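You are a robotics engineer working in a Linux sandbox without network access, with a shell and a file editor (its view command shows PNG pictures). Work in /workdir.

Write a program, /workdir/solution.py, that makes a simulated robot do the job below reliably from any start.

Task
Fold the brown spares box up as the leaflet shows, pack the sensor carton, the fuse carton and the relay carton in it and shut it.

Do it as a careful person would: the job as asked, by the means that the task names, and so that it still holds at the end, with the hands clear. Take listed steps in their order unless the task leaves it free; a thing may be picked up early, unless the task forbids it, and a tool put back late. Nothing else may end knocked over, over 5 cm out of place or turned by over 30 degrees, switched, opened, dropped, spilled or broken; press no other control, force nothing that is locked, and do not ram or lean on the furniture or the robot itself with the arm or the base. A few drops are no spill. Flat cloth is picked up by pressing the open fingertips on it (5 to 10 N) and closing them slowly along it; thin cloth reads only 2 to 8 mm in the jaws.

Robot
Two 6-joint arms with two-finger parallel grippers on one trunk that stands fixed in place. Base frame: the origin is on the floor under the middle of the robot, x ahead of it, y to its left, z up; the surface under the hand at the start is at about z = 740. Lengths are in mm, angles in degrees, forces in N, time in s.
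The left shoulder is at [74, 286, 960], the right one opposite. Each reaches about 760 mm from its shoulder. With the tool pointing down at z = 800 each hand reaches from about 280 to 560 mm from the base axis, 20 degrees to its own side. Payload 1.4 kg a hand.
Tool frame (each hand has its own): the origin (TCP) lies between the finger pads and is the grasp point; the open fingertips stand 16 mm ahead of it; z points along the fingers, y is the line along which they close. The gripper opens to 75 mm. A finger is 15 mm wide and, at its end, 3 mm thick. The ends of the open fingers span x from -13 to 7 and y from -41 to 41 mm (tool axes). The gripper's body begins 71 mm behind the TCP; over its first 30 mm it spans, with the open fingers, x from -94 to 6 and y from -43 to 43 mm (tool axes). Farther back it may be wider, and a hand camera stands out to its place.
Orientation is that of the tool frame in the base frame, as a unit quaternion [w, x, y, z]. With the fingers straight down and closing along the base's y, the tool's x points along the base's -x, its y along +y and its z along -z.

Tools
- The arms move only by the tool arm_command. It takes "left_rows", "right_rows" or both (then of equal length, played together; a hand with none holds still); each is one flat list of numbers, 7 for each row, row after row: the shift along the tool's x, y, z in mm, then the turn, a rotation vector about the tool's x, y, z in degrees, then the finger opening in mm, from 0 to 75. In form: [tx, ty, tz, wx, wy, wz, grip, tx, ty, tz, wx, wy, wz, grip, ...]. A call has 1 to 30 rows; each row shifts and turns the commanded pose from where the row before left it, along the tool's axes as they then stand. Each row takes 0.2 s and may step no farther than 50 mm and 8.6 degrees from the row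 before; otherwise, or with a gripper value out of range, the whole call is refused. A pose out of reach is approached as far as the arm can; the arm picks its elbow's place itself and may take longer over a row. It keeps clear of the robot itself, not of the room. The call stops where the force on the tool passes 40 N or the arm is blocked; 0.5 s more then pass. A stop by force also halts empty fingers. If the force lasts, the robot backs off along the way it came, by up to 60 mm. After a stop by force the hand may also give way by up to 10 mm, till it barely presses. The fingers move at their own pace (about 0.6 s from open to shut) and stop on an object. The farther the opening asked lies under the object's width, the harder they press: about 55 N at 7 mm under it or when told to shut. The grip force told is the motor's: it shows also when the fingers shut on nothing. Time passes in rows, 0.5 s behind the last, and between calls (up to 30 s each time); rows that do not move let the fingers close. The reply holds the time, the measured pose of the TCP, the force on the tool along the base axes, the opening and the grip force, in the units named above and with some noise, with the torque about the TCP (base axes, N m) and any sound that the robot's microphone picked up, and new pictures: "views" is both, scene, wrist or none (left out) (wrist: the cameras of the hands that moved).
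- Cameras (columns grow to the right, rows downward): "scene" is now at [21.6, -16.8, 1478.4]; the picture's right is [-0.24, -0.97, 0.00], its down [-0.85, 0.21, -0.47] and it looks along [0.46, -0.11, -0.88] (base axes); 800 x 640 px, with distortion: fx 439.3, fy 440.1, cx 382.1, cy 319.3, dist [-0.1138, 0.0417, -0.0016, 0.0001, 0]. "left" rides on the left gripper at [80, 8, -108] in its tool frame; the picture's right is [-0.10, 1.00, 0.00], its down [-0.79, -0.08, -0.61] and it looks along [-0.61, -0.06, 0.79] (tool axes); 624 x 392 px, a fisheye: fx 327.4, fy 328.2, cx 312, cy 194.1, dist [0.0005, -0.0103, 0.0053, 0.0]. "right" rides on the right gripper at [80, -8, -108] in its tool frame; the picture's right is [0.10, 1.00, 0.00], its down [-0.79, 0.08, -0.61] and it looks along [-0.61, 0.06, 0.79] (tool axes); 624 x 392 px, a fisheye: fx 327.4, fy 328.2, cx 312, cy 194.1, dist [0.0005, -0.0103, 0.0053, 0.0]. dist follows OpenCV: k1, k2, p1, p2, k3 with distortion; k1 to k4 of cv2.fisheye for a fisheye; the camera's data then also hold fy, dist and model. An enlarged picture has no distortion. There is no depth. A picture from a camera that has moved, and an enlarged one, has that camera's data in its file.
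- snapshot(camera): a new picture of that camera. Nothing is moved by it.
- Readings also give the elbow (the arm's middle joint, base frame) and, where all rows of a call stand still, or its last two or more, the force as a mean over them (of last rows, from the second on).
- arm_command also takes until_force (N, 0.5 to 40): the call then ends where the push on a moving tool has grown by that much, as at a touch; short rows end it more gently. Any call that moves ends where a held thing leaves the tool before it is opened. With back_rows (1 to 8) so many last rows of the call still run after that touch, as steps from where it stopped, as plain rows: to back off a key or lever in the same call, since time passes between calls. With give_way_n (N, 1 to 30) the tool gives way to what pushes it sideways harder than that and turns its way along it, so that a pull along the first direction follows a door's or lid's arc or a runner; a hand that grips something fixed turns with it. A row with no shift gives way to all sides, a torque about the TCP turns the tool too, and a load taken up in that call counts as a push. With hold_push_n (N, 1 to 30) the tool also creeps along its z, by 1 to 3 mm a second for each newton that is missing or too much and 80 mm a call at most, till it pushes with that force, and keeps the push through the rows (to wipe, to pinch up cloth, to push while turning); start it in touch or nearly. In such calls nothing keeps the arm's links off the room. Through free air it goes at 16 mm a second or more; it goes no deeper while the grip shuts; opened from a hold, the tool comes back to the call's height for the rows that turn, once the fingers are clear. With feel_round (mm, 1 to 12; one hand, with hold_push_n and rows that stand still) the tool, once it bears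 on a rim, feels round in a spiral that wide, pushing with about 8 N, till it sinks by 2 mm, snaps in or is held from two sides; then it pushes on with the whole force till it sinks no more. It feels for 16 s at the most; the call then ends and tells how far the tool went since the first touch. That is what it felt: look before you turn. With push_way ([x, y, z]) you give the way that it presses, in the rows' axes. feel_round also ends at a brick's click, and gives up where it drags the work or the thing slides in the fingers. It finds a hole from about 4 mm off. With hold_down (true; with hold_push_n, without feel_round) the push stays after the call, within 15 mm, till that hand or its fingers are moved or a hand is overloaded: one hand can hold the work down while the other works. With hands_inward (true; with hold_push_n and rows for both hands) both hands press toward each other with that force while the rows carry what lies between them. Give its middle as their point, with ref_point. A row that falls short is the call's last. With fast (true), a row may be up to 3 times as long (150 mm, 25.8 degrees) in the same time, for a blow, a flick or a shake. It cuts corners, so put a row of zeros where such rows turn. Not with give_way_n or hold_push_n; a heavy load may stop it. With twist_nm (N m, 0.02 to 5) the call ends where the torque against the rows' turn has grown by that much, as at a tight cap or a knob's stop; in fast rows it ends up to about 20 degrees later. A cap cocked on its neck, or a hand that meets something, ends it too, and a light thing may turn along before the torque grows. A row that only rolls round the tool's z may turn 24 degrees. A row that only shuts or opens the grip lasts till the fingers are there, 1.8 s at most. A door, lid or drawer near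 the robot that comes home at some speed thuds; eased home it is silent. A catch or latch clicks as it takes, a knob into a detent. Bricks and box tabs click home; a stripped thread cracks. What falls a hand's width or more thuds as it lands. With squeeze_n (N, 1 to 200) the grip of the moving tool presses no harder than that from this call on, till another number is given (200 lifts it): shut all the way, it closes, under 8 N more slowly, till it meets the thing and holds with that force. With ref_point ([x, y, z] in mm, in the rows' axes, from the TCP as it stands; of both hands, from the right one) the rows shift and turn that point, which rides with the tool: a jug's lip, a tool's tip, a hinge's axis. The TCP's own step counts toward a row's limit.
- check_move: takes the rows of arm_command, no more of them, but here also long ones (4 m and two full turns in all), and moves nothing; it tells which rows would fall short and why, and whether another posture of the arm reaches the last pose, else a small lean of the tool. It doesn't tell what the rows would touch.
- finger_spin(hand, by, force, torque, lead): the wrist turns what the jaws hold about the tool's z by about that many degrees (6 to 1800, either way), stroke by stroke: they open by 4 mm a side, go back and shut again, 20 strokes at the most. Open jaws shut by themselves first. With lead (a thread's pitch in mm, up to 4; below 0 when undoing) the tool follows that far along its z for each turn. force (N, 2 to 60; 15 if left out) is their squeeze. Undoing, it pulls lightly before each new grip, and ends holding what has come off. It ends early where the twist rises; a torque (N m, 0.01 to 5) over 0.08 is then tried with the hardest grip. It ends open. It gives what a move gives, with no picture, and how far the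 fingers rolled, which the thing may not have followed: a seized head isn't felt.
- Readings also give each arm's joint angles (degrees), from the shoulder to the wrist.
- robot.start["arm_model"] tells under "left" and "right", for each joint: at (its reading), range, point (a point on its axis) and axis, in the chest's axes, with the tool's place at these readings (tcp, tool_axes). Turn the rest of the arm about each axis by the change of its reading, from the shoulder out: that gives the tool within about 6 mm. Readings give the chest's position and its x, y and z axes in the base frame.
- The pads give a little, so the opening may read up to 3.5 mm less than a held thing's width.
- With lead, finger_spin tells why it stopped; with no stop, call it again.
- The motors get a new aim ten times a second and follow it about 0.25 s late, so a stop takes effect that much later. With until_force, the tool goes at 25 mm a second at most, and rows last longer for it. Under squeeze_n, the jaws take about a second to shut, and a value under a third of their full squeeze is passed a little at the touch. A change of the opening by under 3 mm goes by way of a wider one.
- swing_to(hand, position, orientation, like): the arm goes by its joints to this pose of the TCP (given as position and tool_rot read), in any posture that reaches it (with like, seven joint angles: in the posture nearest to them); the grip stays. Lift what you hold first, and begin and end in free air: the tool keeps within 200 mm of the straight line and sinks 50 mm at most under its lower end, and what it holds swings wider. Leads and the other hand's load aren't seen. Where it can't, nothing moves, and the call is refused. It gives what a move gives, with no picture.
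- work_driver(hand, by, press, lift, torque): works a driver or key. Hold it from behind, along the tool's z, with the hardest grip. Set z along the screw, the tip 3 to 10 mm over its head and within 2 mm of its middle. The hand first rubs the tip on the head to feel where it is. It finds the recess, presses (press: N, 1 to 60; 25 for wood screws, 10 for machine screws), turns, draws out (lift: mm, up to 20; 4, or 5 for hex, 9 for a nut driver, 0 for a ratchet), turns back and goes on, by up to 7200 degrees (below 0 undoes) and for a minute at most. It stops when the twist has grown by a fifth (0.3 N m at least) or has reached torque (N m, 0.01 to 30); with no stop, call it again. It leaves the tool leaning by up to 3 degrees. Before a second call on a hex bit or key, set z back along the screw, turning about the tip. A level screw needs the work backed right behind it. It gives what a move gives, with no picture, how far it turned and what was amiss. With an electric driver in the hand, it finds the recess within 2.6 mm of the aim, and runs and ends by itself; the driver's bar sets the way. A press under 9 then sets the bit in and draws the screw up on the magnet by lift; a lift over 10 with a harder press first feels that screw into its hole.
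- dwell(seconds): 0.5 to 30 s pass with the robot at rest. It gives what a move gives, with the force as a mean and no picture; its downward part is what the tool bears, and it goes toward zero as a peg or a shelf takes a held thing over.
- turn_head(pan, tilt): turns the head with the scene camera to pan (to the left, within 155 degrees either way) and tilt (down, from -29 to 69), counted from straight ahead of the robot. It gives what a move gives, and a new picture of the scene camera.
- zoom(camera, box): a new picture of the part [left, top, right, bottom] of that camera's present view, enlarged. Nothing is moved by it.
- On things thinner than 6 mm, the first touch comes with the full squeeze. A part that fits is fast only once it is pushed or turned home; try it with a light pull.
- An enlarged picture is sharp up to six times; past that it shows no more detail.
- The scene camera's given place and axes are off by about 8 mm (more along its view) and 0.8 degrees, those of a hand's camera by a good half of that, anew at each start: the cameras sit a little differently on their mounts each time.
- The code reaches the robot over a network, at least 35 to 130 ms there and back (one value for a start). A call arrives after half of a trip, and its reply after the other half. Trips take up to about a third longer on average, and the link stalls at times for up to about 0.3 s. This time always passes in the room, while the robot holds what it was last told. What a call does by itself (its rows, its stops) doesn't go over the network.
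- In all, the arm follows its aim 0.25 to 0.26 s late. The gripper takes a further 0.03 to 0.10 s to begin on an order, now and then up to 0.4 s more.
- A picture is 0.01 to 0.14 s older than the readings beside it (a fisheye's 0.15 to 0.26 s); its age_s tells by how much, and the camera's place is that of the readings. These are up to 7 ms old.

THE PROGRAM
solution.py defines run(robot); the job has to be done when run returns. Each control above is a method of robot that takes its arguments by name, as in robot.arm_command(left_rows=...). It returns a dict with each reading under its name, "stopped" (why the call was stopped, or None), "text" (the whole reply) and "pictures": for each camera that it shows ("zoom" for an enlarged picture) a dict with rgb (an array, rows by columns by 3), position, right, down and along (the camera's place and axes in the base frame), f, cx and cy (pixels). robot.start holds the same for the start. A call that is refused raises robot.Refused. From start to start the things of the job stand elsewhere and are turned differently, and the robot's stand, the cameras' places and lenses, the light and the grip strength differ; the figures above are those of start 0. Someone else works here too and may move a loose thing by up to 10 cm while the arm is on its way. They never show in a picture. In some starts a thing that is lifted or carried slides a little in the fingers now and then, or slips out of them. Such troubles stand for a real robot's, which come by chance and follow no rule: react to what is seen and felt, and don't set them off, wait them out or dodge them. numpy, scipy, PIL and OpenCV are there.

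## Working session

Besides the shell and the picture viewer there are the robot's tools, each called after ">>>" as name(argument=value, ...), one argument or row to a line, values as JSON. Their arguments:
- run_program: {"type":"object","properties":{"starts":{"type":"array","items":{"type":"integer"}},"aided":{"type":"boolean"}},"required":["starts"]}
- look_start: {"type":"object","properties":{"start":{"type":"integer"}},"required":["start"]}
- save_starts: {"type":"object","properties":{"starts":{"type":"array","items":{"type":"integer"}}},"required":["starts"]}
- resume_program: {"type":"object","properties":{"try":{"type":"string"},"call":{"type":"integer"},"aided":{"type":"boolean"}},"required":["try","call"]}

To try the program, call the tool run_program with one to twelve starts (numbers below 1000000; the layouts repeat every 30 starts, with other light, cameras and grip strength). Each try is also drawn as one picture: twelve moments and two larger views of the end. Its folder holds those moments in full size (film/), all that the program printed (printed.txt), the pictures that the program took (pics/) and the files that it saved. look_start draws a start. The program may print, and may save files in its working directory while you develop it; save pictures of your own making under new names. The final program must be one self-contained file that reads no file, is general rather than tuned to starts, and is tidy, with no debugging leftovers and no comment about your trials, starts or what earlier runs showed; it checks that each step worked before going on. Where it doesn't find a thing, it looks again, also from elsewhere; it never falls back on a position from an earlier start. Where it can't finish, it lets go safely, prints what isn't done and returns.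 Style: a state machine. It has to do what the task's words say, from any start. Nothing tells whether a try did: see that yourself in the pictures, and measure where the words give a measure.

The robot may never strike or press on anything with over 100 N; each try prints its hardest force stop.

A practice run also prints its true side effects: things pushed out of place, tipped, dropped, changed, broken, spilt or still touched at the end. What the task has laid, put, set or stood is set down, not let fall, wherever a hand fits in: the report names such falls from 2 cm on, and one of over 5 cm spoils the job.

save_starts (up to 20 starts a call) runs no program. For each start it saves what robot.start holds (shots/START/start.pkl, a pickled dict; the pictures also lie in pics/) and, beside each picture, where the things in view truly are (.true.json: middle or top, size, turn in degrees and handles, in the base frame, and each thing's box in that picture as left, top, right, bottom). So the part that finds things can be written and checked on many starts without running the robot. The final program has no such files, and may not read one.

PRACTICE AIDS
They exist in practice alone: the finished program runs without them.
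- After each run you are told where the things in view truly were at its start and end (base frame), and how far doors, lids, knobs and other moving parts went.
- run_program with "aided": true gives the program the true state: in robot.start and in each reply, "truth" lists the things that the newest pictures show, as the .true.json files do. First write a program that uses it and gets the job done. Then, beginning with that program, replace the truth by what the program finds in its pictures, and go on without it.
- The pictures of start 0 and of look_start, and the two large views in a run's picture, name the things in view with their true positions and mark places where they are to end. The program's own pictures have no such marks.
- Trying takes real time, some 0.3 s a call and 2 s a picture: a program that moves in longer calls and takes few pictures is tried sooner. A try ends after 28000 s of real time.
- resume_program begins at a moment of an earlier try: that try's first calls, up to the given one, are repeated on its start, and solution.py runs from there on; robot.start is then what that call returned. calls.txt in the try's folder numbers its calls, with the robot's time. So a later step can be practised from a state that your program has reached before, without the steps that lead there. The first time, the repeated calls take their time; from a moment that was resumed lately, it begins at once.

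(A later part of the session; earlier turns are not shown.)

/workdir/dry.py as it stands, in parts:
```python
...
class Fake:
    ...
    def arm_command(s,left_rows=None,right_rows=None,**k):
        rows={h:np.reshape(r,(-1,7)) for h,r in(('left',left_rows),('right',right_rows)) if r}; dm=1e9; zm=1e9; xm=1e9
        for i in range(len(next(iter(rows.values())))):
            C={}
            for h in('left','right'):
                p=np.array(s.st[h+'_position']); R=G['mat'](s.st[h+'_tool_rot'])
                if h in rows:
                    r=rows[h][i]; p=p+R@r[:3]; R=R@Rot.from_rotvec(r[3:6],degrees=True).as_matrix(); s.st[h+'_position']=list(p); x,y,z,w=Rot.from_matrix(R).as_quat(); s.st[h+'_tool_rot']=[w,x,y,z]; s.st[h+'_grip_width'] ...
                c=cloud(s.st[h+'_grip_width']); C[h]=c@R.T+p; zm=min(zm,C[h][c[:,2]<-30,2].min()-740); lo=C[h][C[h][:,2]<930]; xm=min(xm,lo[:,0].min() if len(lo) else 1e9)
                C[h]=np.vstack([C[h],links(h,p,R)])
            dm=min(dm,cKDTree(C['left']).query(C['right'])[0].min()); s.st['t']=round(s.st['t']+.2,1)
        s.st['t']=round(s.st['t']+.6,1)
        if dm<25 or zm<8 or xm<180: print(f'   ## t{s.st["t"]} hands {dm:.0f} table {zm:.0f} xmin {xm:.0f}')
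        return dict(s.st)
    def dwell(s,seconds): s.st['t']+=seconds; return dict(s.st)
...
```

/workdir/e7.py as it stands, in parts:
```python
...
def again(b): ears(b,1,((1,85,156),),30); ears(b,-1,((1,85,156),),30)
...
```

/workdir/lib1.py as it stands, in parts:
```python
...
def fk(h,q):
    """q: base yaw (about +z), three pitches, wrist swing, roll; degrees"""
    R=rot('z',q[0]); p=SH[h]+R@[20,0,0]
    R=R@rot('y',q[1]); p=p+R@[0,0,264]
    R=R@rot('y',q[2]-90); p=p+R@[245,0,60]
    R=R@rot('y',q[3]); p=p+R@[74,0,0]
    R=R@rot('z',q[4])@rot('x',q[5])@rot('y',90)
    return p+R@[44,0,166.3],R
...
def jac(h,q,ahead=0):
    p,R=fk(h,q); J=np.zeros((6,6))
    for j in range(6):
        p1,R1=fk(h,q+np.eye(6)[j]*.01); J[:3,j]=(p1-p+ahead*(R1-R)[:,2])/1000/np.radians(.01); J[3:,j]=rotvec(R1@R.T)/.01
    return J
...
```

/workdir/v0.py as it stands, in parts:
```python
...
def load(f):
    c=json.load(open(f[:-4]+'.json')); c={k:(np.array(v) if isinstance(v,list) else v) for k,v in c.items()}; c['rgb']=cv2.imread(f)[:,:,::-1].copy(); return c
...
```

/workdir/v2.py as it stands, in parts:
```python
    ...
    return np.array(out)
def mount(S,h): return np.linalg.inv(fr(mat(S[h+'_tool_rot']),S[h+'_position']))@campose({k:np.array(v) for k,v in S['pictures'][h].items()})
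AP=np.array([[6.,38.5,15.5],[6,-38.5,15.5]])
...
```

```bash
cd /workdir
cat > p1.py <<'EOF'
"""Fold the spares box, pack the three cartons in it and shut it.

A state machine works through the leaflet. Each state tests its goal on a
model of the box that is fitted to the head camera's picture, acts if the goal
is not met, and is tested again. Lengths are in mm, angles in degrees, forces
in N. The box frame lies on the table under the middle of the box's floor,
with x to the right and y toward the lid.
"""
from collections import Counter, namedtuple
from enum import Enum

import cv2
import numpy as np
from scipy.ndimage import uniform_filter1d
from scipy.optimize import least_squares


# ---------------------------------------------------------------- geometry

X, Y, Z = np.eye(3)
RIGHT, LEFT = 1, -1
BACK, FRONT = 1, -1
SIDES = (RIGHT, LEFT)
TABLE = 740.0


class Trouble(Exception):
    """A step could not be carried out as planned."""


def cos_sin(angle):
    return np.cos(np.radians(angle)), np.sin(np.radians(angle))


def heading(angle):
    return np.array([*cos_sin(angle), 0.0])


def wrap(angle, period=360):
    return (angle + period / 2) % period - period / 2


def span(start, end, step):
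    """Even steps from just after start up to end."""
    count = max(1, int(np.ceil(abs(end - start) / step)))
    return np.linspace(start, end, count + 1)[1:]


def turn(axis, angle=1.0):
    return cv2.Rodrigues(np.radians(np.asarray(axis, float) * angle))[0]


def turn_vector(rotation):
    return np.degrees(cv2.Rodrigues(rotation)[0].ravel())


def frame(axes=np.eye(3), origin=(0, 0, 0)):
    result = np.eye(4)
    result[:3, :3], result[:3, 3] = axes, origin
    return result


def apply(transform, points):
    return np.asarray(points, float) @ transform[:3, :3].T + transform[:3, 3]


def twist(values):
    """The transform of three shifts and a rotation vector."""
    return frame(turn(values[3:]), values[:3])


def about(point, axis, angle=1.0):
    rotation = turn(axis, angle)
    return frame(rotation, point - rotation @ point)


def on_table(place):
    """The frame at (x, y, yaw); at yaw 0 its y points away from the robot."""
    return frame(turn(Z, place[2] - 90), (place[0], place[1], TABLE))


# ------------------------------------------------------ the box and cartons

CARD = 3.0
HALF_WIDTH, HALF_DEPTH = 101.5, 71.5
SIDE_EDGE = 139.8
LID_HINGE, LID_LENGTH, LID_HALF_WIDTH = 109.8, 132.9, 97.0
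WALL_TOP = 41.0

Panel = namedtuple('Panel', 'parent hinge outward outline')


def both_halves(points):
    return points + [(-x, y) for x, y in reversed(points)]


def make_panels():
    panels = {
        'floor': Panel(None, (0, 0), 0, both_halves([(101.5, -71.5), (101.5, 71.5)])),
        'front': Panel('floor', (0, -71.5), 270, both_halves([(102.5, -109.7), (102.5, -71.5)])),
        'top': Panel('front', (0, -109.7), 270, both_halves([(98.5, -116.4), (98.5, -109.7)])),
        'inner': Panel('top', (0, -116.4), 270, both_halves([(96, -153), (98.5, -116.4)])),
        'back': Panel('floor', (0, 71.5), 90, both_halves([(101, 71.5), (101, 109.8)])),
        'lid': Panel('back', (0, 109.8), 90, both_halves([(97, 109.8), (97, 242.7)])),
        'flap': Panel('lid', (0, 242.7), 90, both_halves([(91.5, 242.7), (80.5, 273)])),
    }
    for side in SIDES:
        def mirrored(*points):
            return [(x * side, y) for x, y in points]
        wall, outward = ('side', side), 90 - 90 * side
        panels[wall] = Panel('floor', (101.5 * side, 0), outward, mirrored(
            (101.5, -68.2), (139.8, -68.2), (139.8, 68.2), (101.5, 68.2)))
        panels['ear', side, FRONT] = Panel(wall, (0, -68.2), 270, mirrored(
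            (104.5, -68.2), (138.2, -68.2), (138.2, -96.5), (128.5, -116.5), (104.5, -116.5)))
        panels['ear', side, BACK] = Panel(wall, (0, 68.2), 90, mirrored(
            (104.5, 68.2), (138.2, 68.2), (138.2, 94), (128.5, 114), (104.5, 114)))
        panels['wing', side] = Panel('lid', (97 * side, 0), outward, mirrored(
            (97, 236), (127, 224.5), (127, 148), (119, 133), (108, 121), (97, 116)))
    return panels


PANELS = make_panels()

# The right half of the flat blank's outline, as clockwise runs of cut edge.
OUTLINE = (
    ((0, 273), (80.5, 273), (91.5, 243)),
    ((98, 236), (127, 224.5), (127, 148), (119, 133), (110, 122.5), (103, 118)),
    ((128.5, 114), (138.2, 94), (138.2, 70)),
    ((139.8, 68), (139.8, -68)),
    ((138.2, -70), (138.2, -96.5), (128.5, -116.5), (105.5, -116.5)),
    ((98.5, -120), (96, -152.5), (74, -152.5)),
    ((70, -155.5), (41, -155.5)),
    ((37, -152.5), (0, -152.5)),
)

# Width, length and height of each carton.
CARTONS = {'relay': (42, 60, 26), 'fuse': (40, 70, 20), 'sensor': (45, 85, 24)}


def slab(outline, height):
    return np.array([(x, y, z) for x, y in outline for z in (0, height)], float)


SLABS = {name: slab(panel.outline, CARD) for name, panel in PANELS.items()}


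def carton_corners(name):
    width, length, height = CARTONS[name]
    return slab(both_halves([(width / 2, -length / 2), (width / 2, length / 2)]), height)


def panel_frames(angles, floor=np.eye(4)):
    """Where each panel of the flat blank has gone with these hinge angles."""
    frames = {None: floor}
    for name, panel in PANELS.items():
        frames[name] = frames[panel.parent]
        if angles.get(name):
            hinge = np.array([*panel.hinge, CARD / 2])
            frames[name] = frames[name] @ about(hinge, heading(panel.outward - 90), angles[name])
    return frames


class Box(dict):
    """The box's place ('x', 'y', 'yaw') and the angle at each panel's hinge."""

    @classmethod
    def flat(cls):
        return cls(dict.fromkeys(['x', 'y', 'yaw', *PANELS], 0.0))

    def changed(self, changes):
        return Box({**self, **changes})

    def moved(self, place):
        return self.changed(dict(zip(('x', 'y', 'yaw'), place)))

    @property
    def place(self):
        return np.array([self['x'], self['y'], wrap(self['yaw'])])

    @property
    def frame(self):
        return on_table(self.place)

    def solids(self, tilt=np.eye(4)):
        frames = panel_frames(self, self.frame @ tilt)
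        return [apply(frames[name], corners) for name, corners in SLABS.items()]


EOF
cat > p2.py <<'EOF'
# -------------------------------------------------------------------- arms

TIP = 16.0
WRIST_TO_TIP = np.array([44.0, 0.0, 166.3 + TIP])
UPPER_ARM, FOREARM, WRIST = np.array([0, 0, 264.0]), np.array([245, 0, 60.0]), 74.0
JOINT_LOW = np.array([-145, -85, 24, -86, -86, -115])
JOINT_HIGH = np.array([145, 115, 172, 86, 86, 115])
JOINT_STIFFNESS = np.array([85, 85, 90, 25, 22, 10])
JOINT_FRICTION = np.array([0.4, 1.0, 0.85, 0.9, 0.85, 0.85])
JOINT_DROOP = np.array([0, 0.2, 0, 0.2, 0, 0])
MAX_JOINT_LEAD, MAX_TOOL_LEAD = 9.0, 128.0
# The hand's outermost corners (from the fingertips) and how near they may come.
HAND_CORNERS = np.array([(x, y * side, z) for side in SIDES
                         for x, y, z in ((94, 16, -140), (-94, 43, -104), (6, 43, -104))])
BODY_FRONT, BODY_TOP = 184.0, 930.0

# A way point: the middle of the fingertips, the tool's axes, the opening, and
# the force that the fingertips are to exert there.
Way = namedtuple('Way', 'tip axes grip push', defaults=(0, (0, 0, 0)))
STILL = Way(None, None, None, None)


def pointing(face, lean=0, toward=None):
    """Tool axes with the fingers down and the gripper's body toward heading
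    `face`; the fingertips lean by `lean` toward heading `toward`."""
    toward = face if toward is None else toward
    return turn(heading(toward - 90), lean) @ turn(Z, face) @ np.diag([-1.0, 1, -1])


def touching(point, axes, grip, spot, push=(0, 0, 0)):
    """The way point that brings `spot` of the hand (tool axes) to `point`."""
    return Way(np.asarray(point, float) - axes @ spot, axes, grip, push)


def mirror(way, side):
    """A way point of the right hand, as the hand on `side` would do it."""
    if side == RIGHT:
        return way
    flip = np.diag([-1.0, 1, 1])
    return Way(None if way.tip is None else flip @ way.tip,
               None if way.axes is None else flip @ way.axes @ np.diag([1.0, -1, 1]),
               way.grip, None if way.push is None else flip @ way.push)


def carried(way, transform):
    """The way point after the frame it is given in has been moved."""
    rotation = transform[:3, :3]
    return Way(None if way.tip is None else apply(transform, way.tip),
               None if way.axes is None else rotation @ way.axes,
               way.grip, None if way.push is None else rotation @ way.push)


class Arm:
    """One arm: its kinematics, its calibration and the pose it was last given."""

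    def __init__(self, side, reply):
        self.name = 'right' if side == RIGHT else 'left'
        self.shoulder = np.array([60.0, -300.0 * side, 960.0])
        self.joint_error, self.base_error = np.zeros(6), np.zeros(3)
        self.given_mount = np.linalg.inv(self.reading(reply)) @ camera_frame(reply['pictures'][self.name])
        self.mount = self.given_mount
        self.way = Way(None, None, reply[self.name + '_grip_width'])
        self.restart(reply)

    def reading(self, reply):
        """The frame of the fingertips as the motors tell it."""
        w, *vector = reply[self.name + '_tool_rot']
        size = np.linalg.norm(vector)
        axes = turn(np.array(vector) / size, 2 * np.degrees(np.arctan2(size, w)))
        return frame(axes, reply[self.name + '_position'] + TIP * axes[:, 2])

    def true_pose(self, reply):
        pose = self.forward(self.inverse(self.reading(reply)) + self.joint_error)[0]
        pose[:3, 3] += self.base_error
        return pose

    def restart(self, reply):
        """Take up the plan from where the arm has come to rest."""
        self.aim = self.reading(reply)
        self.drift = np.zeros(6)
        self.settle(reply)

    def settle(self, reply):
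        pose = self.true_pose(reply)
        self.way = Way(pose[:3, 3], pose[:3, :3], self.way.grip, np.zeros(3))
        self.joints = self.inverse(self.reading(reply))

    def forward(self, joints):
        """The fingertips' frame, and its shift (mm) and turn per radian of each joint."""
        links = (20 * X, UPPER_ARM, FOREARM, WRIST * X, 0 * X, 0 * X)
        axes, point, pivots = np.eye(3), self.shoulder, []
        for axis, angle, link in zip((Z, Y, Y, Y, Z, X), joints - [0, 0, 90, 0, 0, 0], links):
            pivots.append((axes @ axis, point))
            axes = axes @ turn(axis, angle)
            point = point + axes @ link
        axes = axes @ turn(Y, 90)
        tip = point + axes @ WRIST_TO_TIP
        turns, points = map(np.array, zip(*pivots))
        return frame(axes, tip), np.hstack([np.cross(turns, tip - points), turns]).T

    def inverse(self, pose):
        wrist = pose[:3, 3] - pose[:3, :3] @ WRIST_TO_TIP - self.shoulder
        yaw = np.arctan2(wrist[1], wrist[0])
        hand = turn(Z, -np.degrees(yaw)) @ pose[:3, :3] @ turn(Y, -90)
        pitch = np.pi / 2 - np.arctan2(hand[0, 0], -hand[2, 0])
        swing, roll = np.arcsin(hand[1, 0]), np.arctan2(-hand[1, 2], hand[1, 1])
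        out = np.hypot(*wrist[:2]) - 20 - WRIST * np.cos(pitch)
        up = wrist[2] + WRIST * np.sin(pitch)
        upper, fore, reach = UPPER_ARM[2], np.linalg.norm(FOREARM), np.hypot(out, up)

        def corner(a, b, opposite):
            return np.arccos(np.clip((a * a + b * b - opposite ** 2) / (2 * a * b), -1, 1))

        lift = np.arctan2(out, up) - corner(upper, reach, fore)
        elbow = np.pi + np.arctan2(FOREARM[2], FOREARM[0]) - corner(upper, fore, reach)
        return np.degrees([yaw, lift, elbow, pitch + np.pi / 2 - lift - elbow, swing, roll])

    def joints_for(self, tip, axes):
        """The readings that put the fingertips truly there, or None if out of reach."""
        joints = self.inverse(frame(axes, tip - self.base_error)) - self.joint_error
        corners = apply(frame(axes, tip), HAND_CORNERS)
        hits_body = ((corners[:, 0] < BODY_FRONT) & (corners[:, 2] < BODY_TOP)).any()
        if hits_body or (joints < JOINT_LOW).any() or (joints > JOINT_HIGH).any():
            return None
        return joints

    def nearest_joints(self, tip, axes):
        """Like joints_for, but the tool leans as much as it must to get there."""
        across = np.cross(tip - self.shoulder, Z)
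        across /= np.linalg.norm(across)
        for lean in sorted(range(-40, 61), key=abs):
            joints = self.joints_for(tip, turn(across, lean) @ axes)
            if joints is not None:
                return joints
        raise Trouble(f'the {self.name} hand cannot reach {np.round(tip)}')

    def resolve(self, way):
        """Fill in what a way point leaves as it is."""
        return Way(*(old if new is None else new for old, new in zip(self.way, way)))

    def aim_for(self, way):
        """The pose to command so that the soft joints reach `way` and exert its push."""
        joints = self.nearest_joints(way.tip, way.axes)
        self.drift = np.clip(self.drift + (joints - self.joints) / 0.12, -1, 1)
        self.way, self.joints = way, joints
        lever = self.forward(joints)[1][:3]
        lead = lever.T @ way.push / 1000 / JOINT_STIFFNESS
        excess = max(1, np.linalg.norm(lever @ lead) / MAX_TOOL_LEAD,
                     np.degrees(np.abs(lead).max()) / MAX_JOINT_LEAD)
        joints = joints + np.degrees(lead) / excess + JOINT_FRICTION * self.drift - JOINT_DROOP
        return self.forward(np.clip(joints, JOINT_LOW - 2, JOINT_HIGH + 2))[0]

    def step_to(self, pose):
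        """The shift of the TCP (base axes) and the turn (tool axes) from the last aim."""
        shift = apply(pose, -TIP * Z) - apply(self.aim, -TIP * Z)
        return shift, turn_vector(self.aim[:3, :3].T @ pose[:3, :3])

    def rows_needed(self, pose):
        shift, rotation = self.step_to(pose)
        return 1 + int(max(np.linalg.norm(shift) / 49.5, np.linalg.norm(rotation) / 8.5))

    def rows_to(self, pose, count):
        shift, rotation = self.step_to(pose)
        axes, self.aim = self.aim[:3, :3], pose
        return [[*(axes @ turn(rotation, row / count)).T @ shift / count,
                 *rotation / count, np.clip(self.way.grip, 0, 75)] for row in range(count)]


class Hands:
    """Moves both arms along way points."""

    ROW_SHIFT, ROW_TURN, ROW_PUSH, ROWS_PER_CALL = 25.0, 6.0, 8.0, 30

    def __init__(self, robot):
        self.robot, self.reply = robot, robot.start
        self.arms = {side: Arm(side, robot.start) for side in SIDES}

    def plan(self, paths):
        rows = {side: [] for side in paths}
        for index in range(max(map(len, paths.values()))):
            legs, count = {}, 1
            for side, path in paths.items():
                start = self.arms[side].way
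                end = self.arms[side].resolve(path[min(index, len(path) - 1)])
                rotation = turn_vector(start.axes.T @ end.axes)
                legs[side] = start, end, rotation
                count = max(count, np.linalg.norm(end.tip - start.tip) / self.ROW_SHIFT,
                            np.linalg.norm(rotation) / self.ROW_TURN,
                            np.linalg.norm(end.push - start.push) / self.ROW_PUSH)
            for part in span(0, count, 1) / count:
                aims = {side: self.arms[side].aim_for(Way(
                    start.tip + (end.tip - start.tip) * part, start.axes @ turn(rotation, part),
                    start.grip + (end.grip - start.grip) * part,
                    start.push + (end.push - start.push) * part))
                    for side, (start, end, rotation) in legs.items()}
                needed = max(self.arms[side].rows_needed(aim) for side, aim in aims.items())
                for side, aim in aims.items():
                    rows[side] += self.arms[side].rows_to(aim, needed)
        return rows

    def follow(self, paths, work=np.eye(4)):
        """Play each hand's way points, given in the frame `work`, side by side."""
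        paths = {side: [carried(way, work) for way in path] for side, path in paths.items() if path}
        before = {side: dict(vars(self.arms[side])) for side in paths}
        try:
            rows = self.plan(paths)
        except Trouble:
            for side in paths:
                vars(self.arms[side]).update(before[side])
            raise
        for first in range(0, max(map(len, rows.values())), self.ROWS_PER_CALL):
            self.reply = self.robot.arm_command(**{
                self.arms[side].name + '_rows':
                    np.ravel(rows[side][first:first + self.ROWS_PER_CALL]).tolist()
                for side in rows})
            if self.reply['stopped'] or 'out of reach' in self.reply['text']:
                for side in rows:
                    self.arms[side].restart(self.reply)
                raise Trouble(self.reply['stopped'] or 'a hand fell short of its aim')

    def wait(self, seconds):
        self.reply = self.robot.dwell(seconds=seconds)

    def opening(self, side):
        return self.reply[self.arms[side].name + '_grip_width']


EOF
cat > p3.py <<'EOF'
# ------------------------------------------------------------------ vision

CELL = 4.0
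PLAN = np.stack(np.meshgrid(np.arange(60, 900, CELL), np.arange(-700, 700, CELL), TABLE,
                            indexing='ij'), -1)[:, :, 0]
OPEN_FINGERTIPS = np.array([[6.3, 39.45, -1], [6.3, -39.45, -1]])
# Expected size of the errors in each camera's given place and in the arms' readings.
HEAD_SPREAD = np.array([5, 5, 10, 0.6, 0.6, 0.6])
MOUNT_SPREAD = np.array([2.5, 2.5, 5, 0.3, 0.3, 0.3])
HAND_SPREAD = np.array([15, 15, 10, 4, 4, 4])
ARM_SPREAD = np.array([1.2, 1, 1, 2, 2, 2, 15, 15, 8])
ARM_SAG = np.array([0, -0.4, -0.2, 2.3, 0, 0, 6, 0, -3])


def camera_frame(picture):
    axes = np.stack([picture['right'], picture['down'], picture['along']], 1)
    return frame(axes, picture['position'])


def disc(diameter):
    size = int(diameter) // 2 * 2 + 1
    return cv2.getStructuringElement(cv2.MORPH_ELLIPSE, (size, size))


def sample(layer, pixels):
    pixels = np.float32(pixels).reshape(-1, np.shape(pixels)[-2], 2)
    return cv2.remap(np.float32(layer), pixels, None, cv2.INTER_LINEAR)


def paint(shape, outlines):
    """A mask of the convex hulls of these sets of (column, row) points."""
    mask = np.zeros(shape, np.uint8)
    for outline in outlines:
        hull = cv2.convexHull(np.int32(np.clip(outline, -4000, 4000) * 16))
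        cv2.fillConvexPoly(mask, hull, 1, shift=4)
    return mask


def cells(points):
    """The (column, row) of points in the plan of the table."""
    return (np.asarray(points)[..., 1::-1] - PLAN[0, 0, 1::-1]) / CELL


def climb(score, values, moves, rounds=4):
    """Raise score(values) by trying each move both ways, in ever smaller steps."""
    best = score(values)
    for scale in 0.5 ** np.arange(rounds):
        for _ in range(10):
            before = best
            for move in moves:
                for step in (scale, -scale):
                    trial = {**values, **{key: values[key] + step * by for key, by in move.items()}}
                    result = score(trial)
                    if result > best:
                        best, values = result, trial
                        break
            if best == before:
                break
    return values


def outline_samples():
    points, normals = [], []
    for run in OUTLINE:
        for start, end in zip(np.array(run[:-1]), np.array(run[1:])):
            length = np.linalg.norm(end - start)
            along, count = (end - start) / length, int(length / 4)
            for x, y in start + np.outer((np.arange(count) + 0.5) / count, end - start):
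                points += [(x * side, y, 0) for side in SIDES]
                normals += [(-along[1] * side, along[0], 0) for side in SIDES]
    return np.array(points), np.array(normals)


EDGE_POINTS, EDGE_NORMALS = outline_samples()
PLACE_MOVES = [{'x': 4}, {'y': 4}, {'yaw': 2}]


class View:
    """A picture, the camera's frame, and which pixels show card or table."""

    def __init__(self, picture, camera):
        self.lens, self.camera = picture, camera
        self.rgb = cv2.GaussianBlur(np.float32(picture['rgb']), (0, 0), 0.8)
        red, green, blue = np.moveaxis(self.rgb / (self.rgb.sum(2, keepdims=True) + 30), 2, 0)
        warmth = red - blue
        bright = self.rgb.max(2) > 70
        muted = (red - green < 0.17) & (green - np.maximum(red, blue) < 0.05)
        brown = muted & bright & (warmth > np.percentile(warmth[bright], 15) + 0.17)
        card = np.median(warmth[brown]) if brown.any() else 0.15
        cool = bright & (warmth < card - 0.19)
        table = np.median(warmth[cool]) if cool.any() else card - 0.23
        self.tints = {'sensor': warmth < table - 0.13, 'fuse': red - green > 0.22,
                      'relay': green - np.maximum(red, blue) > 0.06}
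        self.browness = np.where(muted, (warmth - table) / (card - table), 0.4)
        self.evidence = np.float32(np.interp(self.browness, [-0.6, -0.4, 0.1, 0.3, 0.5, 0.75],
                                             [0, -1, -1, 0, 0, 1]))

    def project(self, points, camera=None):
        camera, lens = self.camera if camera is None else camera, self.lens
        x, y, z = np.moveaxis((points - camera[:3, 3]) @ camera[:3, :3], -1, 0)
        k = lens.get('dist')
        if lens.get('model') == 'fisheye':
            radius = np.hypot(x, y) + 1e-9
            angle = np.arctan2(radius, z)
            scale = angle * np.polyval([*k[::-1], 1], angle ** 2) / radius
            x, y = x * scale, y * scale
        else:
            x, y = x / z, y / z
            if lens.get('model'):
                square = x * x + y * y
                scale = np.polyval([k[4], k[1], k[0], 1], square)
                x, y = (x * scale + 2 * k[2] * x * y + k[3] * (square + 2 * x * x),
                        y * scale + 2 * k[3] * x * y + k[2] * (square + 2 * y * y))
        return np.stack([lens['cx'] + lens['f'] * x, lens['cy'] + lens.get('fy', lens['f']) * y], -1)

    def plan(self, layer, height=0):
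        """A layer of the picture as seen from above."""
        return sample(layer, self.project(PLAN + height * Z))

    def silhouette(self, solids):
        pixels = self.project(np.vstack(solids))
        return paint(self.evidence.shape, np.split(pixels, np.cumsum([len(s) for s in solids[:-1]])))

    def shadow(self, solids):
        """The cells of the plan that these solids hide from the camera."""
        eye = self.camera[:3, 3]
        return paint(PLAN.shape[:2], [
            cells(eye + (solid - eye) * (TABLE - eye[2]) / (solid[:, 2:] - eye[2])) for solid in solids])

    def card_score(self, solids):
        """Card pixels inside the solids' silhouette, less the others there."""
        mask = self.silhouette(solids)
        return (cv2.mean(self.evidence, mask)[0] - 0.15) * cv2.countNonZero(mask)

    def agreement(self, box):
        """Near 1 where the box's silhouette is filled with card and ends with it."""
        mask = self.silhouette(box.solids())
        rim = cv2.dilate(mask, disc(np.sqrt(mask.sum()) / 10)) - mask
        return cv2.mean(self.evidence, mask)[0] - cv2.mean(np.maximum(self.evidence, 0), rim)[0]

    def search_box(self, box):
        """Find the box, in its present shape, anywhere on the table."""
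        plan, found = self.plan(self.evidence) - 0.15, []
        row, column, reach = 100, 175, 80
        for yaw in range(-180, 180, 6):
            shape = self.shadow(box.moved((*PLAN[row, column, :2], yaw)).solids())
            shape = np.float32(shape[row - reach:row + reach + 1, column - reach:column + reach + 1])
            _, score, _, cell = cv2.minMaxLoc(cv2.filter2D(plan, -1, shape, borderType=cv2.BORDER_CONSTANT))
            found.append((score, (*PLAN[cell[1], cell[0], :2], yaw)))
        best = max(found)[1]
        opposite = max(item for item in found if abs(wrap(item[1][2] - best[2])) > 90)[1]
        return max((self.fit_box(box.moved(place)) for place in (best, opposite)),
                   key=lambda fitted: self.card_score(fitted.solids()))

    def fit_box(self, box, hinges=None):
        """Refine the box's place, and measure the hinges within their given ranges."""
        hinges = hinges or {}
        grey = self.rgb[..., 0]
        filled = cv2.morphologyEx(grey, cv2.MORPH_CLOSE, disc(7))
        flutes = cv2.GaussianBlur((filled - grey) / (filled + 20), (0, 0), 1.2)

        def rim_score(trial, name):
            """The dark flutes that show along the upper cut edge of a raised panel."""
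            outline = PANELS[name].outline
            rim = np.linspace(outline[1], outline[2], 20)
            rim = apply(panel_frames(trial, trial.frame)[name], np.c_[rim, np.full(20, CARD / 2)])
            pixels = self.project(rim)
            return 25 * sample(flutes, pixels).mean() * np.linalg.norm(pixels[0] - pixels[-1])

        def score(values, rims=()):
            trial = Box(values)
            return self.card_score(trial.solids()) + sum(rim_score(trial, name) for name in rims)

        for _ in range(2 if hinges else 1):
            for name, (low, high) in hinges.items():
                rims = [name] if name == 'flap' or isinstance(name, tuple) else []
                box = max((box.changed({name: angle}) for angle in np.arange(low, high + 1, 3.0)),
                          key=lambda trial: score(trial, rims))
                box = Box(climb(lambda values: score(values, rims), box, [{name: 1.5}], 2))
            chain = [{name: 2} for name in ('front', 'back', 'lid') if name in hinges]
            if 'back' in hinges and 'lid' in hinges:
                chain.append({'back': 4, 'lid': -5})
            box = Box(climb(score, box, PLACE_MOVES + chain))
        return box

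    def find_carton(self, name, region, floor=0.0):
        """The carton's (x, y, yaw) if it lies flat and in plain view in `region` of the plan."""
        width, length, height = CARTONS[name]
        tint = np.uint8((self.plan(self.tints[name], floor + height * 0.7) > 0.5) & region)
        count, labels, stats, _ = cv2.connectedComponentsWithStats(cv2.morphologyEx(tint, cv2.MORPH_CLOSE, disc(5)))
        if count < 2 or stats[1:, cv2.CC_STAT_AREA].max() * CELL ** 2 < 0.4 * width * length:
            return None
        blob = np.uint8(labels == 1 + stats[1:, cv2.CC_STAT_AREA].argmax())
        around = PLAN[cv2.dilate(blob, disc(5)) > 0] + (floor + height * 0.7) * Z
        pixels = np.argwhere(paint(self.evidence.shape, [self.project(around)]) & self.tints[name])
        seen = paint(self.evidence.shape, [pixels[:, ::-1]])

        def overlap(place):
            mask = self.silhouette([apply(on_table(list(place.values())), carton_corners(name)) + floor * Z])
            return cv2.countNonZero(mask & seen) / cv2.countNonZero(mask | seen)

        x, y, _ = around.mean(0)
        place = max(({'x': x, 'y': y, 'yaw': yaw} for yaw in range(0, 180, 10)), key=overlap)
        place = climb(overlap, place, [{'x': 4}, {'y': 4}, {'yaw': 6}])
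        return np.array(list(place.values())) if overlap(place) > 0.76 else None

    def table_top(self):
        """Masks of the plan: where the table is seen, and all that it covers."""
        blue = np.abs(self.browness) < 0.2
        blue &= self.rgb[..., 2] > 0.45 * np.median(self.rgb[..., 2][blue])
        seen = cv2.morphologyEx(np.uint8(self.plan(blue) > 0.5), cv2.MORPH_CLOSE, disc(3))
        broad = cv2.morphologyEx(seen, cv2.MORPH_OPEN, disc(15))
        _, labels, stats, _ = cv2.connectedComponentsWithStats(broad)
        areas = stats[:, cv2.CC_STAT_AREA]
        parts = np.argwhere((labels > 0) & (areas[labels] > 0.1 * areas[1:].max(initial=0)))
        if not len(parts):
            raise Trouble('the table is not in view')
        return seen > 0, paint(seen.shape, [parts[:, ::-1]]) > 0

    def blank_edges(self, camera, reach):
        """Points of the flat blank's outline, where the picture shows them, and the
        direction across the edge; `camera` is given in the box frame."""
        facing = ((camera[:3, 3] - EDGE_POINTS) * EDGE_NORMALS).sum(1) > 0
        points = EDGE_POINTS + np.outer(~facing, CARD * Z)
        pixels = self.project(points, camera)

        def offset(other):
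            return self.project(other, camera) - pixels

        across = offset(points + np.cross(Z, EDGE_NORMALS))[:, ::-1] * [-1, 1]
        across *= (np.sign((offset(points + EDGE_NORMALS) * across).sum(1))
                   / np.linalg.norm(across, axis=1))[:, None]
        thickness = np.abs((offset(EDGE_POINTS + CARD * Z) * across).sum(1))
        steps = np.arange(-reach - 1, reach + 1.1, 0.5)

        def profile(layer, shift, smooth):
            line = pixels[:, None] + (steps + np.reshape(shift, (-1, 1)))[..., None] * across[:, None]
            return uniform_filter1d(sample(layer, line), smooth, axis=1)

        rise = np.gradient(profile(self.rgb[..., 2], 0, 3), axis=1)
        valid = ((profile(self.evidence, -2.5 - thickness, 5) > 0.5)
                 & (profile(self.evidence, 2.5, 5) < -0.4) & (np.abs(steps) <= reach) & (rise > 1))
        kept = np.nonzero(valid.any(1))[0]
        peak = (rise * valid)[kept].argmax(1)
        before, top, after = (rise[kept, peak + shift] for shift in (-1, 0, 1))
        found = steps[peak] + 0.5 * np.clip((before - after) / (2 * (before - 2 * top + after) - 1e-6), -1, 1)
        return points[kept], pixels[kept] + found[:, None] * across[kept], across[kept]

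    def align(self, camera_for, spread, reaches):
        """The six values for which camera_for(values) sees the flat blank as the
        picture does, with their covariance; None if its outline is not matched."""
        values = np.zeros(6)
        for reach in reaches:
            points, pixels, across = self.blank_edges(camera_for(values), reach)
            if len(points) < 40:
                return None

            def misfit(values):
                gaps = ((self.project(points, camera_for(values)) - pixels) * across).sum(1)
                gaps = gaps / max(1, reach / 4)
                return np.r_[2 * np.sign(gaps) * np.sqrt(np.log1p(gaps ** 2)), values / spread]

            fit = least_squares(misfit, values, x_scale=spread, max_nfev=20)
            values = fit.x
        if np.median(np.abs(fit.fun[:-6])) > 0.9 or np.abs(values / spread).max() > 4.5:
            return None
        return values, np.linalg.inv(fit.jac.T @ fit.jac)


def calibrate_mount(arm, pictures):
    """Correct the hand camera's place by where it sees the open fingertips."""
    view = View(pictures[0], arm.given_mount)
    light = cv2.GaussianBlur(np.float32(np.max([p['rgb'] for p in pictures], axis=(0, 3))), (0, 0), 0.6)
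    tips = []
    for column, row in np.int32(view.project(OPEN_FINGERTIPS)) - [35, 30]:
        window = cv2.resize(light[row:row + 80, column:column + 70], None, fx=4, fy=4,
                            interpolation=cv2.INTER_CUBIC)
        dark = np.uint8(window < (np.percentile(window, 3) + np.median(window)) / 2)
        _, labels, stats, _ = cv2.connectedComponentsWithStats(dark)
        rows, columns = np.nonzero(labels == 1 + stats[1:, cv2.CC_STAT_AREA].argmax())
        apex = np.array([columns[rows < rows.min() + 10].mean(), rows.min()])
        tips.append((apex + 0.5) / 4 - 0.5 + [column, row])

    def misfit(values):
        gaps = view.project(OPEN_FINGERTIPS, arm.given_mount @ twist(values)) - tips
        return np.r_[2 * gaps.ravel(), values / MOUNT_SPREAD]

    fit = least_squares(misfit, np.zeros(6))
    if fit.cost < 12:
        arm.mount = arm.given_mount @ twist(fit.x)


def calibrate_arm(arm, blank, replies):
    """Work out the errors of the arm's readings from its camera's views of the flat blank."""
    weight = np.diag(ARM_SPREAD ** -2.0)
    total, matched = weight @ ARM_SAG, 0
    to_box = np.linalg.inv(blank.frame)
    for reply in replies:
        read = arm.reading(reply)

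        def camera_for(values):
            return to_box @ frame(turn(values[3:]) @ read[:3, :3], read[:3, 3] + values[:3]) @ arm.mount

        view = View(reply['pictures'][arm.name], read @ arm.mount)
        result = view.align(camera_for, HAND_SPREAD, (60, 40, 25, 12, 5, 3))
        if result:
            error, covariance = result
            lever = arm.forward(arm.inverse(read))[1]
            effect = np.block([[np.radians(lever[:3]), np.eye(3)], [lever[3:], np.zeros((3, 3))]])
            trust = effect.T @ np.linalg.inv(2 * covariance + np.diag([1.2] * 3 + [0.1] * 3))
            weight, total, matched = weight + trust @ effect, total + trust @ error, matched + 1
    if matched:
        arm.joint_error, arm.base_error = np.split(np.linalg.solve(weight, total), [6])
    return matched


EOF
cat > tv.py <<'EOF'
import pickle,json,time,sys
for f in('p1','p2','p3'): exec(open(f+'.py').read())
np.set_printoptions(precision=1,suppress=True,linewidth=200)
ims=[]
for s in range(30):
    S=pickle.load(open(f'shots/{s}/start.pkl','rb')); T={t['name']:t for c in('scene','left','right') for t in json.load(open(f'shots/{s}/pics/000_{c}.true.json'))['things']}
    t0=time.time(); p=S['pictures']['scene']; v=View(p,camera_frame(p)); b=v.search_box(Box.flat()); t=T['brown spares box']; tp=np.array([*t['centre'][:2],t['yaw']+90])
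    Bi=np.linalg.inv(b.frame); r=v.align(lambda x:Bi@v.camera@twist(x),HEAD_SPREAD,(5,3))
    if r: v.camera=v.camera@twist(r[0])
    o=[]
    for side in SIDES:
        a=Arm(side,S); calibrate_mount(a,[S['pictures'][a.name]]); m=calibrate_arm(a,b,[S]); q=a.joints_for(np.array([400,-100*side,760.]),pointing(0,10)); o.append((np.array([400,-100*side,760.])-a.forward(q)[0][:3,3]).round() if m else None)
    seen,top=v.table_top(); c=[]
    for n in CARTONS:
        x=v.find_carton(n,top); t=T.get(n+' carton'); c.append(None if x is None else np.r_[x[:2]-t['centre'][:2]-(b.place-tp)[:2],wrap(x[2]-90-t['yaw'],180)].round())
    print(s,wrap(b.place-tp).round(),round(v.agreement(b),2),r is not None,*o,'|',*c,round(time.time()-t0,1))
    im=np.uint8(v.plan(v.rgb)); cv2.drawContours(im,cv2.findContours(np.uint8(top),1,1)[0],-1,(255,0,0)); cv2.drawContours(im,cv2.findContours(np.uint8(seen),1,1)[0],-1,(255,255,0)); cv2.drawContours(im,cv2.findContours(v.shadow(b.solids()),1,1)[0],-1,(0,255,0)); ims.append(im[::-1,::-1])
cv2.imwrite('pics/a.png',np.vstack([np.hstack(ims[i:i+5]) for i in range(0,30,5)])[:,:,::-1])
EOF
python3 tv.py
```

```text
0 [ 1. -7. -1.] 0.88 True [ 8. -0.  3.] [ 6. -7. -0.] | [ 2.  3. -3.] [-2.  0. -8.] [5. 3. 6.] 1.1
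1 [14.  1. -2.] 0.82 True [11.  7. -1.] [19. -5.  3.] | None None [ 4.  8. -2.] 0.9
2 [ 2.  6. -1.] 0.93 True [ 4. 15.  2.] [ 8.  6. -0.] | None None [ 4.  2. -6.] 0.7
3 [5. 3. 0.] 0.89 True [ 7.  5. -1.] [ 10. -10.   4.] | None None None 0.8
4 [ 0. -5.  0.] 0.8 True [ 4. -3.  2.] [ 2.  3. -2.] | None None None 0.8
5 [-4. -5.  0.] 0.69 True [-2. -4.  1.] [ 0. -9. -0.] | None None None 0.8
6 [25.  3.  0.] 0.86 True [ 26. -10.  -4.] [30. -4.  3.] | None None None 0.9
7 [-12. -11.   0.] 0.9 True [ -9. -12.   0.] [-9. -9. -1.] | None [ 1. -0. -6.] None 1.1
8 [ 3. -8.  0.] 0.89 True [  7. -13.  -0.] [  4. -11.   0.] | None None [-1. -5.  3.] 1.1
9 [-28.   6.   1.] 0.9 True [-24.   6.  19.] [-26.   8.  -1.] | [ 5. -1.  2.] None [-5.  1. -6.] 1.1
10 [ 5. 10.  0.] 0.9 True [ 6.  8. -1.] [ 4. 17. -3.] | None None None 1.1
11 [-8. -2.  0.] 0.91 True [-4. -9. -3.] [-4. -2.  1.] | None [ 6. -1. -2.] [-3. -5. -2.] 1.1
12 [ -2. -20.  -1.] 0.92 True [ -8. -18.   1.] [  1. -20.   2.] | None None None 1.1
13 [-3. -3.  0.] 0.95 True [-2.  1. 10.] [ 12. -17.   6.] | None None None 1.1
14 [ 8. 12.  1.] 0.9 True [13. 10.  1.] [ 7. 14. -2.] | [ 5. -4. -2.] None None 1.1
15 [26.  8.  0.] 0.91 True [31.  3. -0.] [29. 24. -4.] | None None None 1.1
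16 [-2.  4.  0.] 0.92 True [ 1. -3.  1.] [1. 7. 1.] | [ 1. -0. -7.] None None 1.0
17 [ 2.  1. -1.] 0.75 True [3. 6. 0.] [ 8. 11. -2.] | None None [11.  1.  6.] 1.1
18 [-24.  13.   1.] 0.81 True [-21.   6.  -5.] [-18.   4.   4.] | None None None 1.1
19 [-26. -10.   1.] 0.72 True [-10. -24.  12.] [-25. -10.  -1.] | [ 4. -0.  9.] None None 1.1
20 [-13.   2.   0.] 0.88 True [-9. -5. -3.] [-11.  -4.  -1.] | None None [ 0.  2. -6.] 0.8
21 [6. 6. 1.] 0.9 True [13.  8.  2.] [ 7. 14. -2.] | None None [ 0. -1.  4.] 0.9
22 [ 8. -6.  0.] 0.96 True [ 9. -4. -1.] [ 14. -10.   2.] | [-5.  2. -7.] [ 2. -2. -2.] None 0.8
23 [ 5. -2.  0.] 0.67 True [12. -0.  0.] [ 5. -1. -4.] | None None None 0.8
24 [14. 16.  1.] 0.83 True [19. 11. -2.] [17. 19.  0.] | None None None 1.1
25 [-2. -2.  0.] 0.95 True [  6. -10.  -2.] [ -0. -10.   4.] | None None None 1.2
26 [20.  4.  1.] 0.96 True [26.  2.  1.] [25.  4.  1.] | [ 9. -0. -2.] None None 1.0
27 [ -6. -11.   0.] 0.94 True [  0. -11.  -0.] [-1. -4. -3.] | None None None 1.0
28 [-11.  -4.  -0.] 0.95 True [-11. -11.  -6.] [-5. -1.  1.] | [ 1. -0.  7.] None None 1.0
29 [-14. -12.   0.] 0.87 True [ -9. -16.   1.] [ -9. -23.   3.] | None None None 1.2
```

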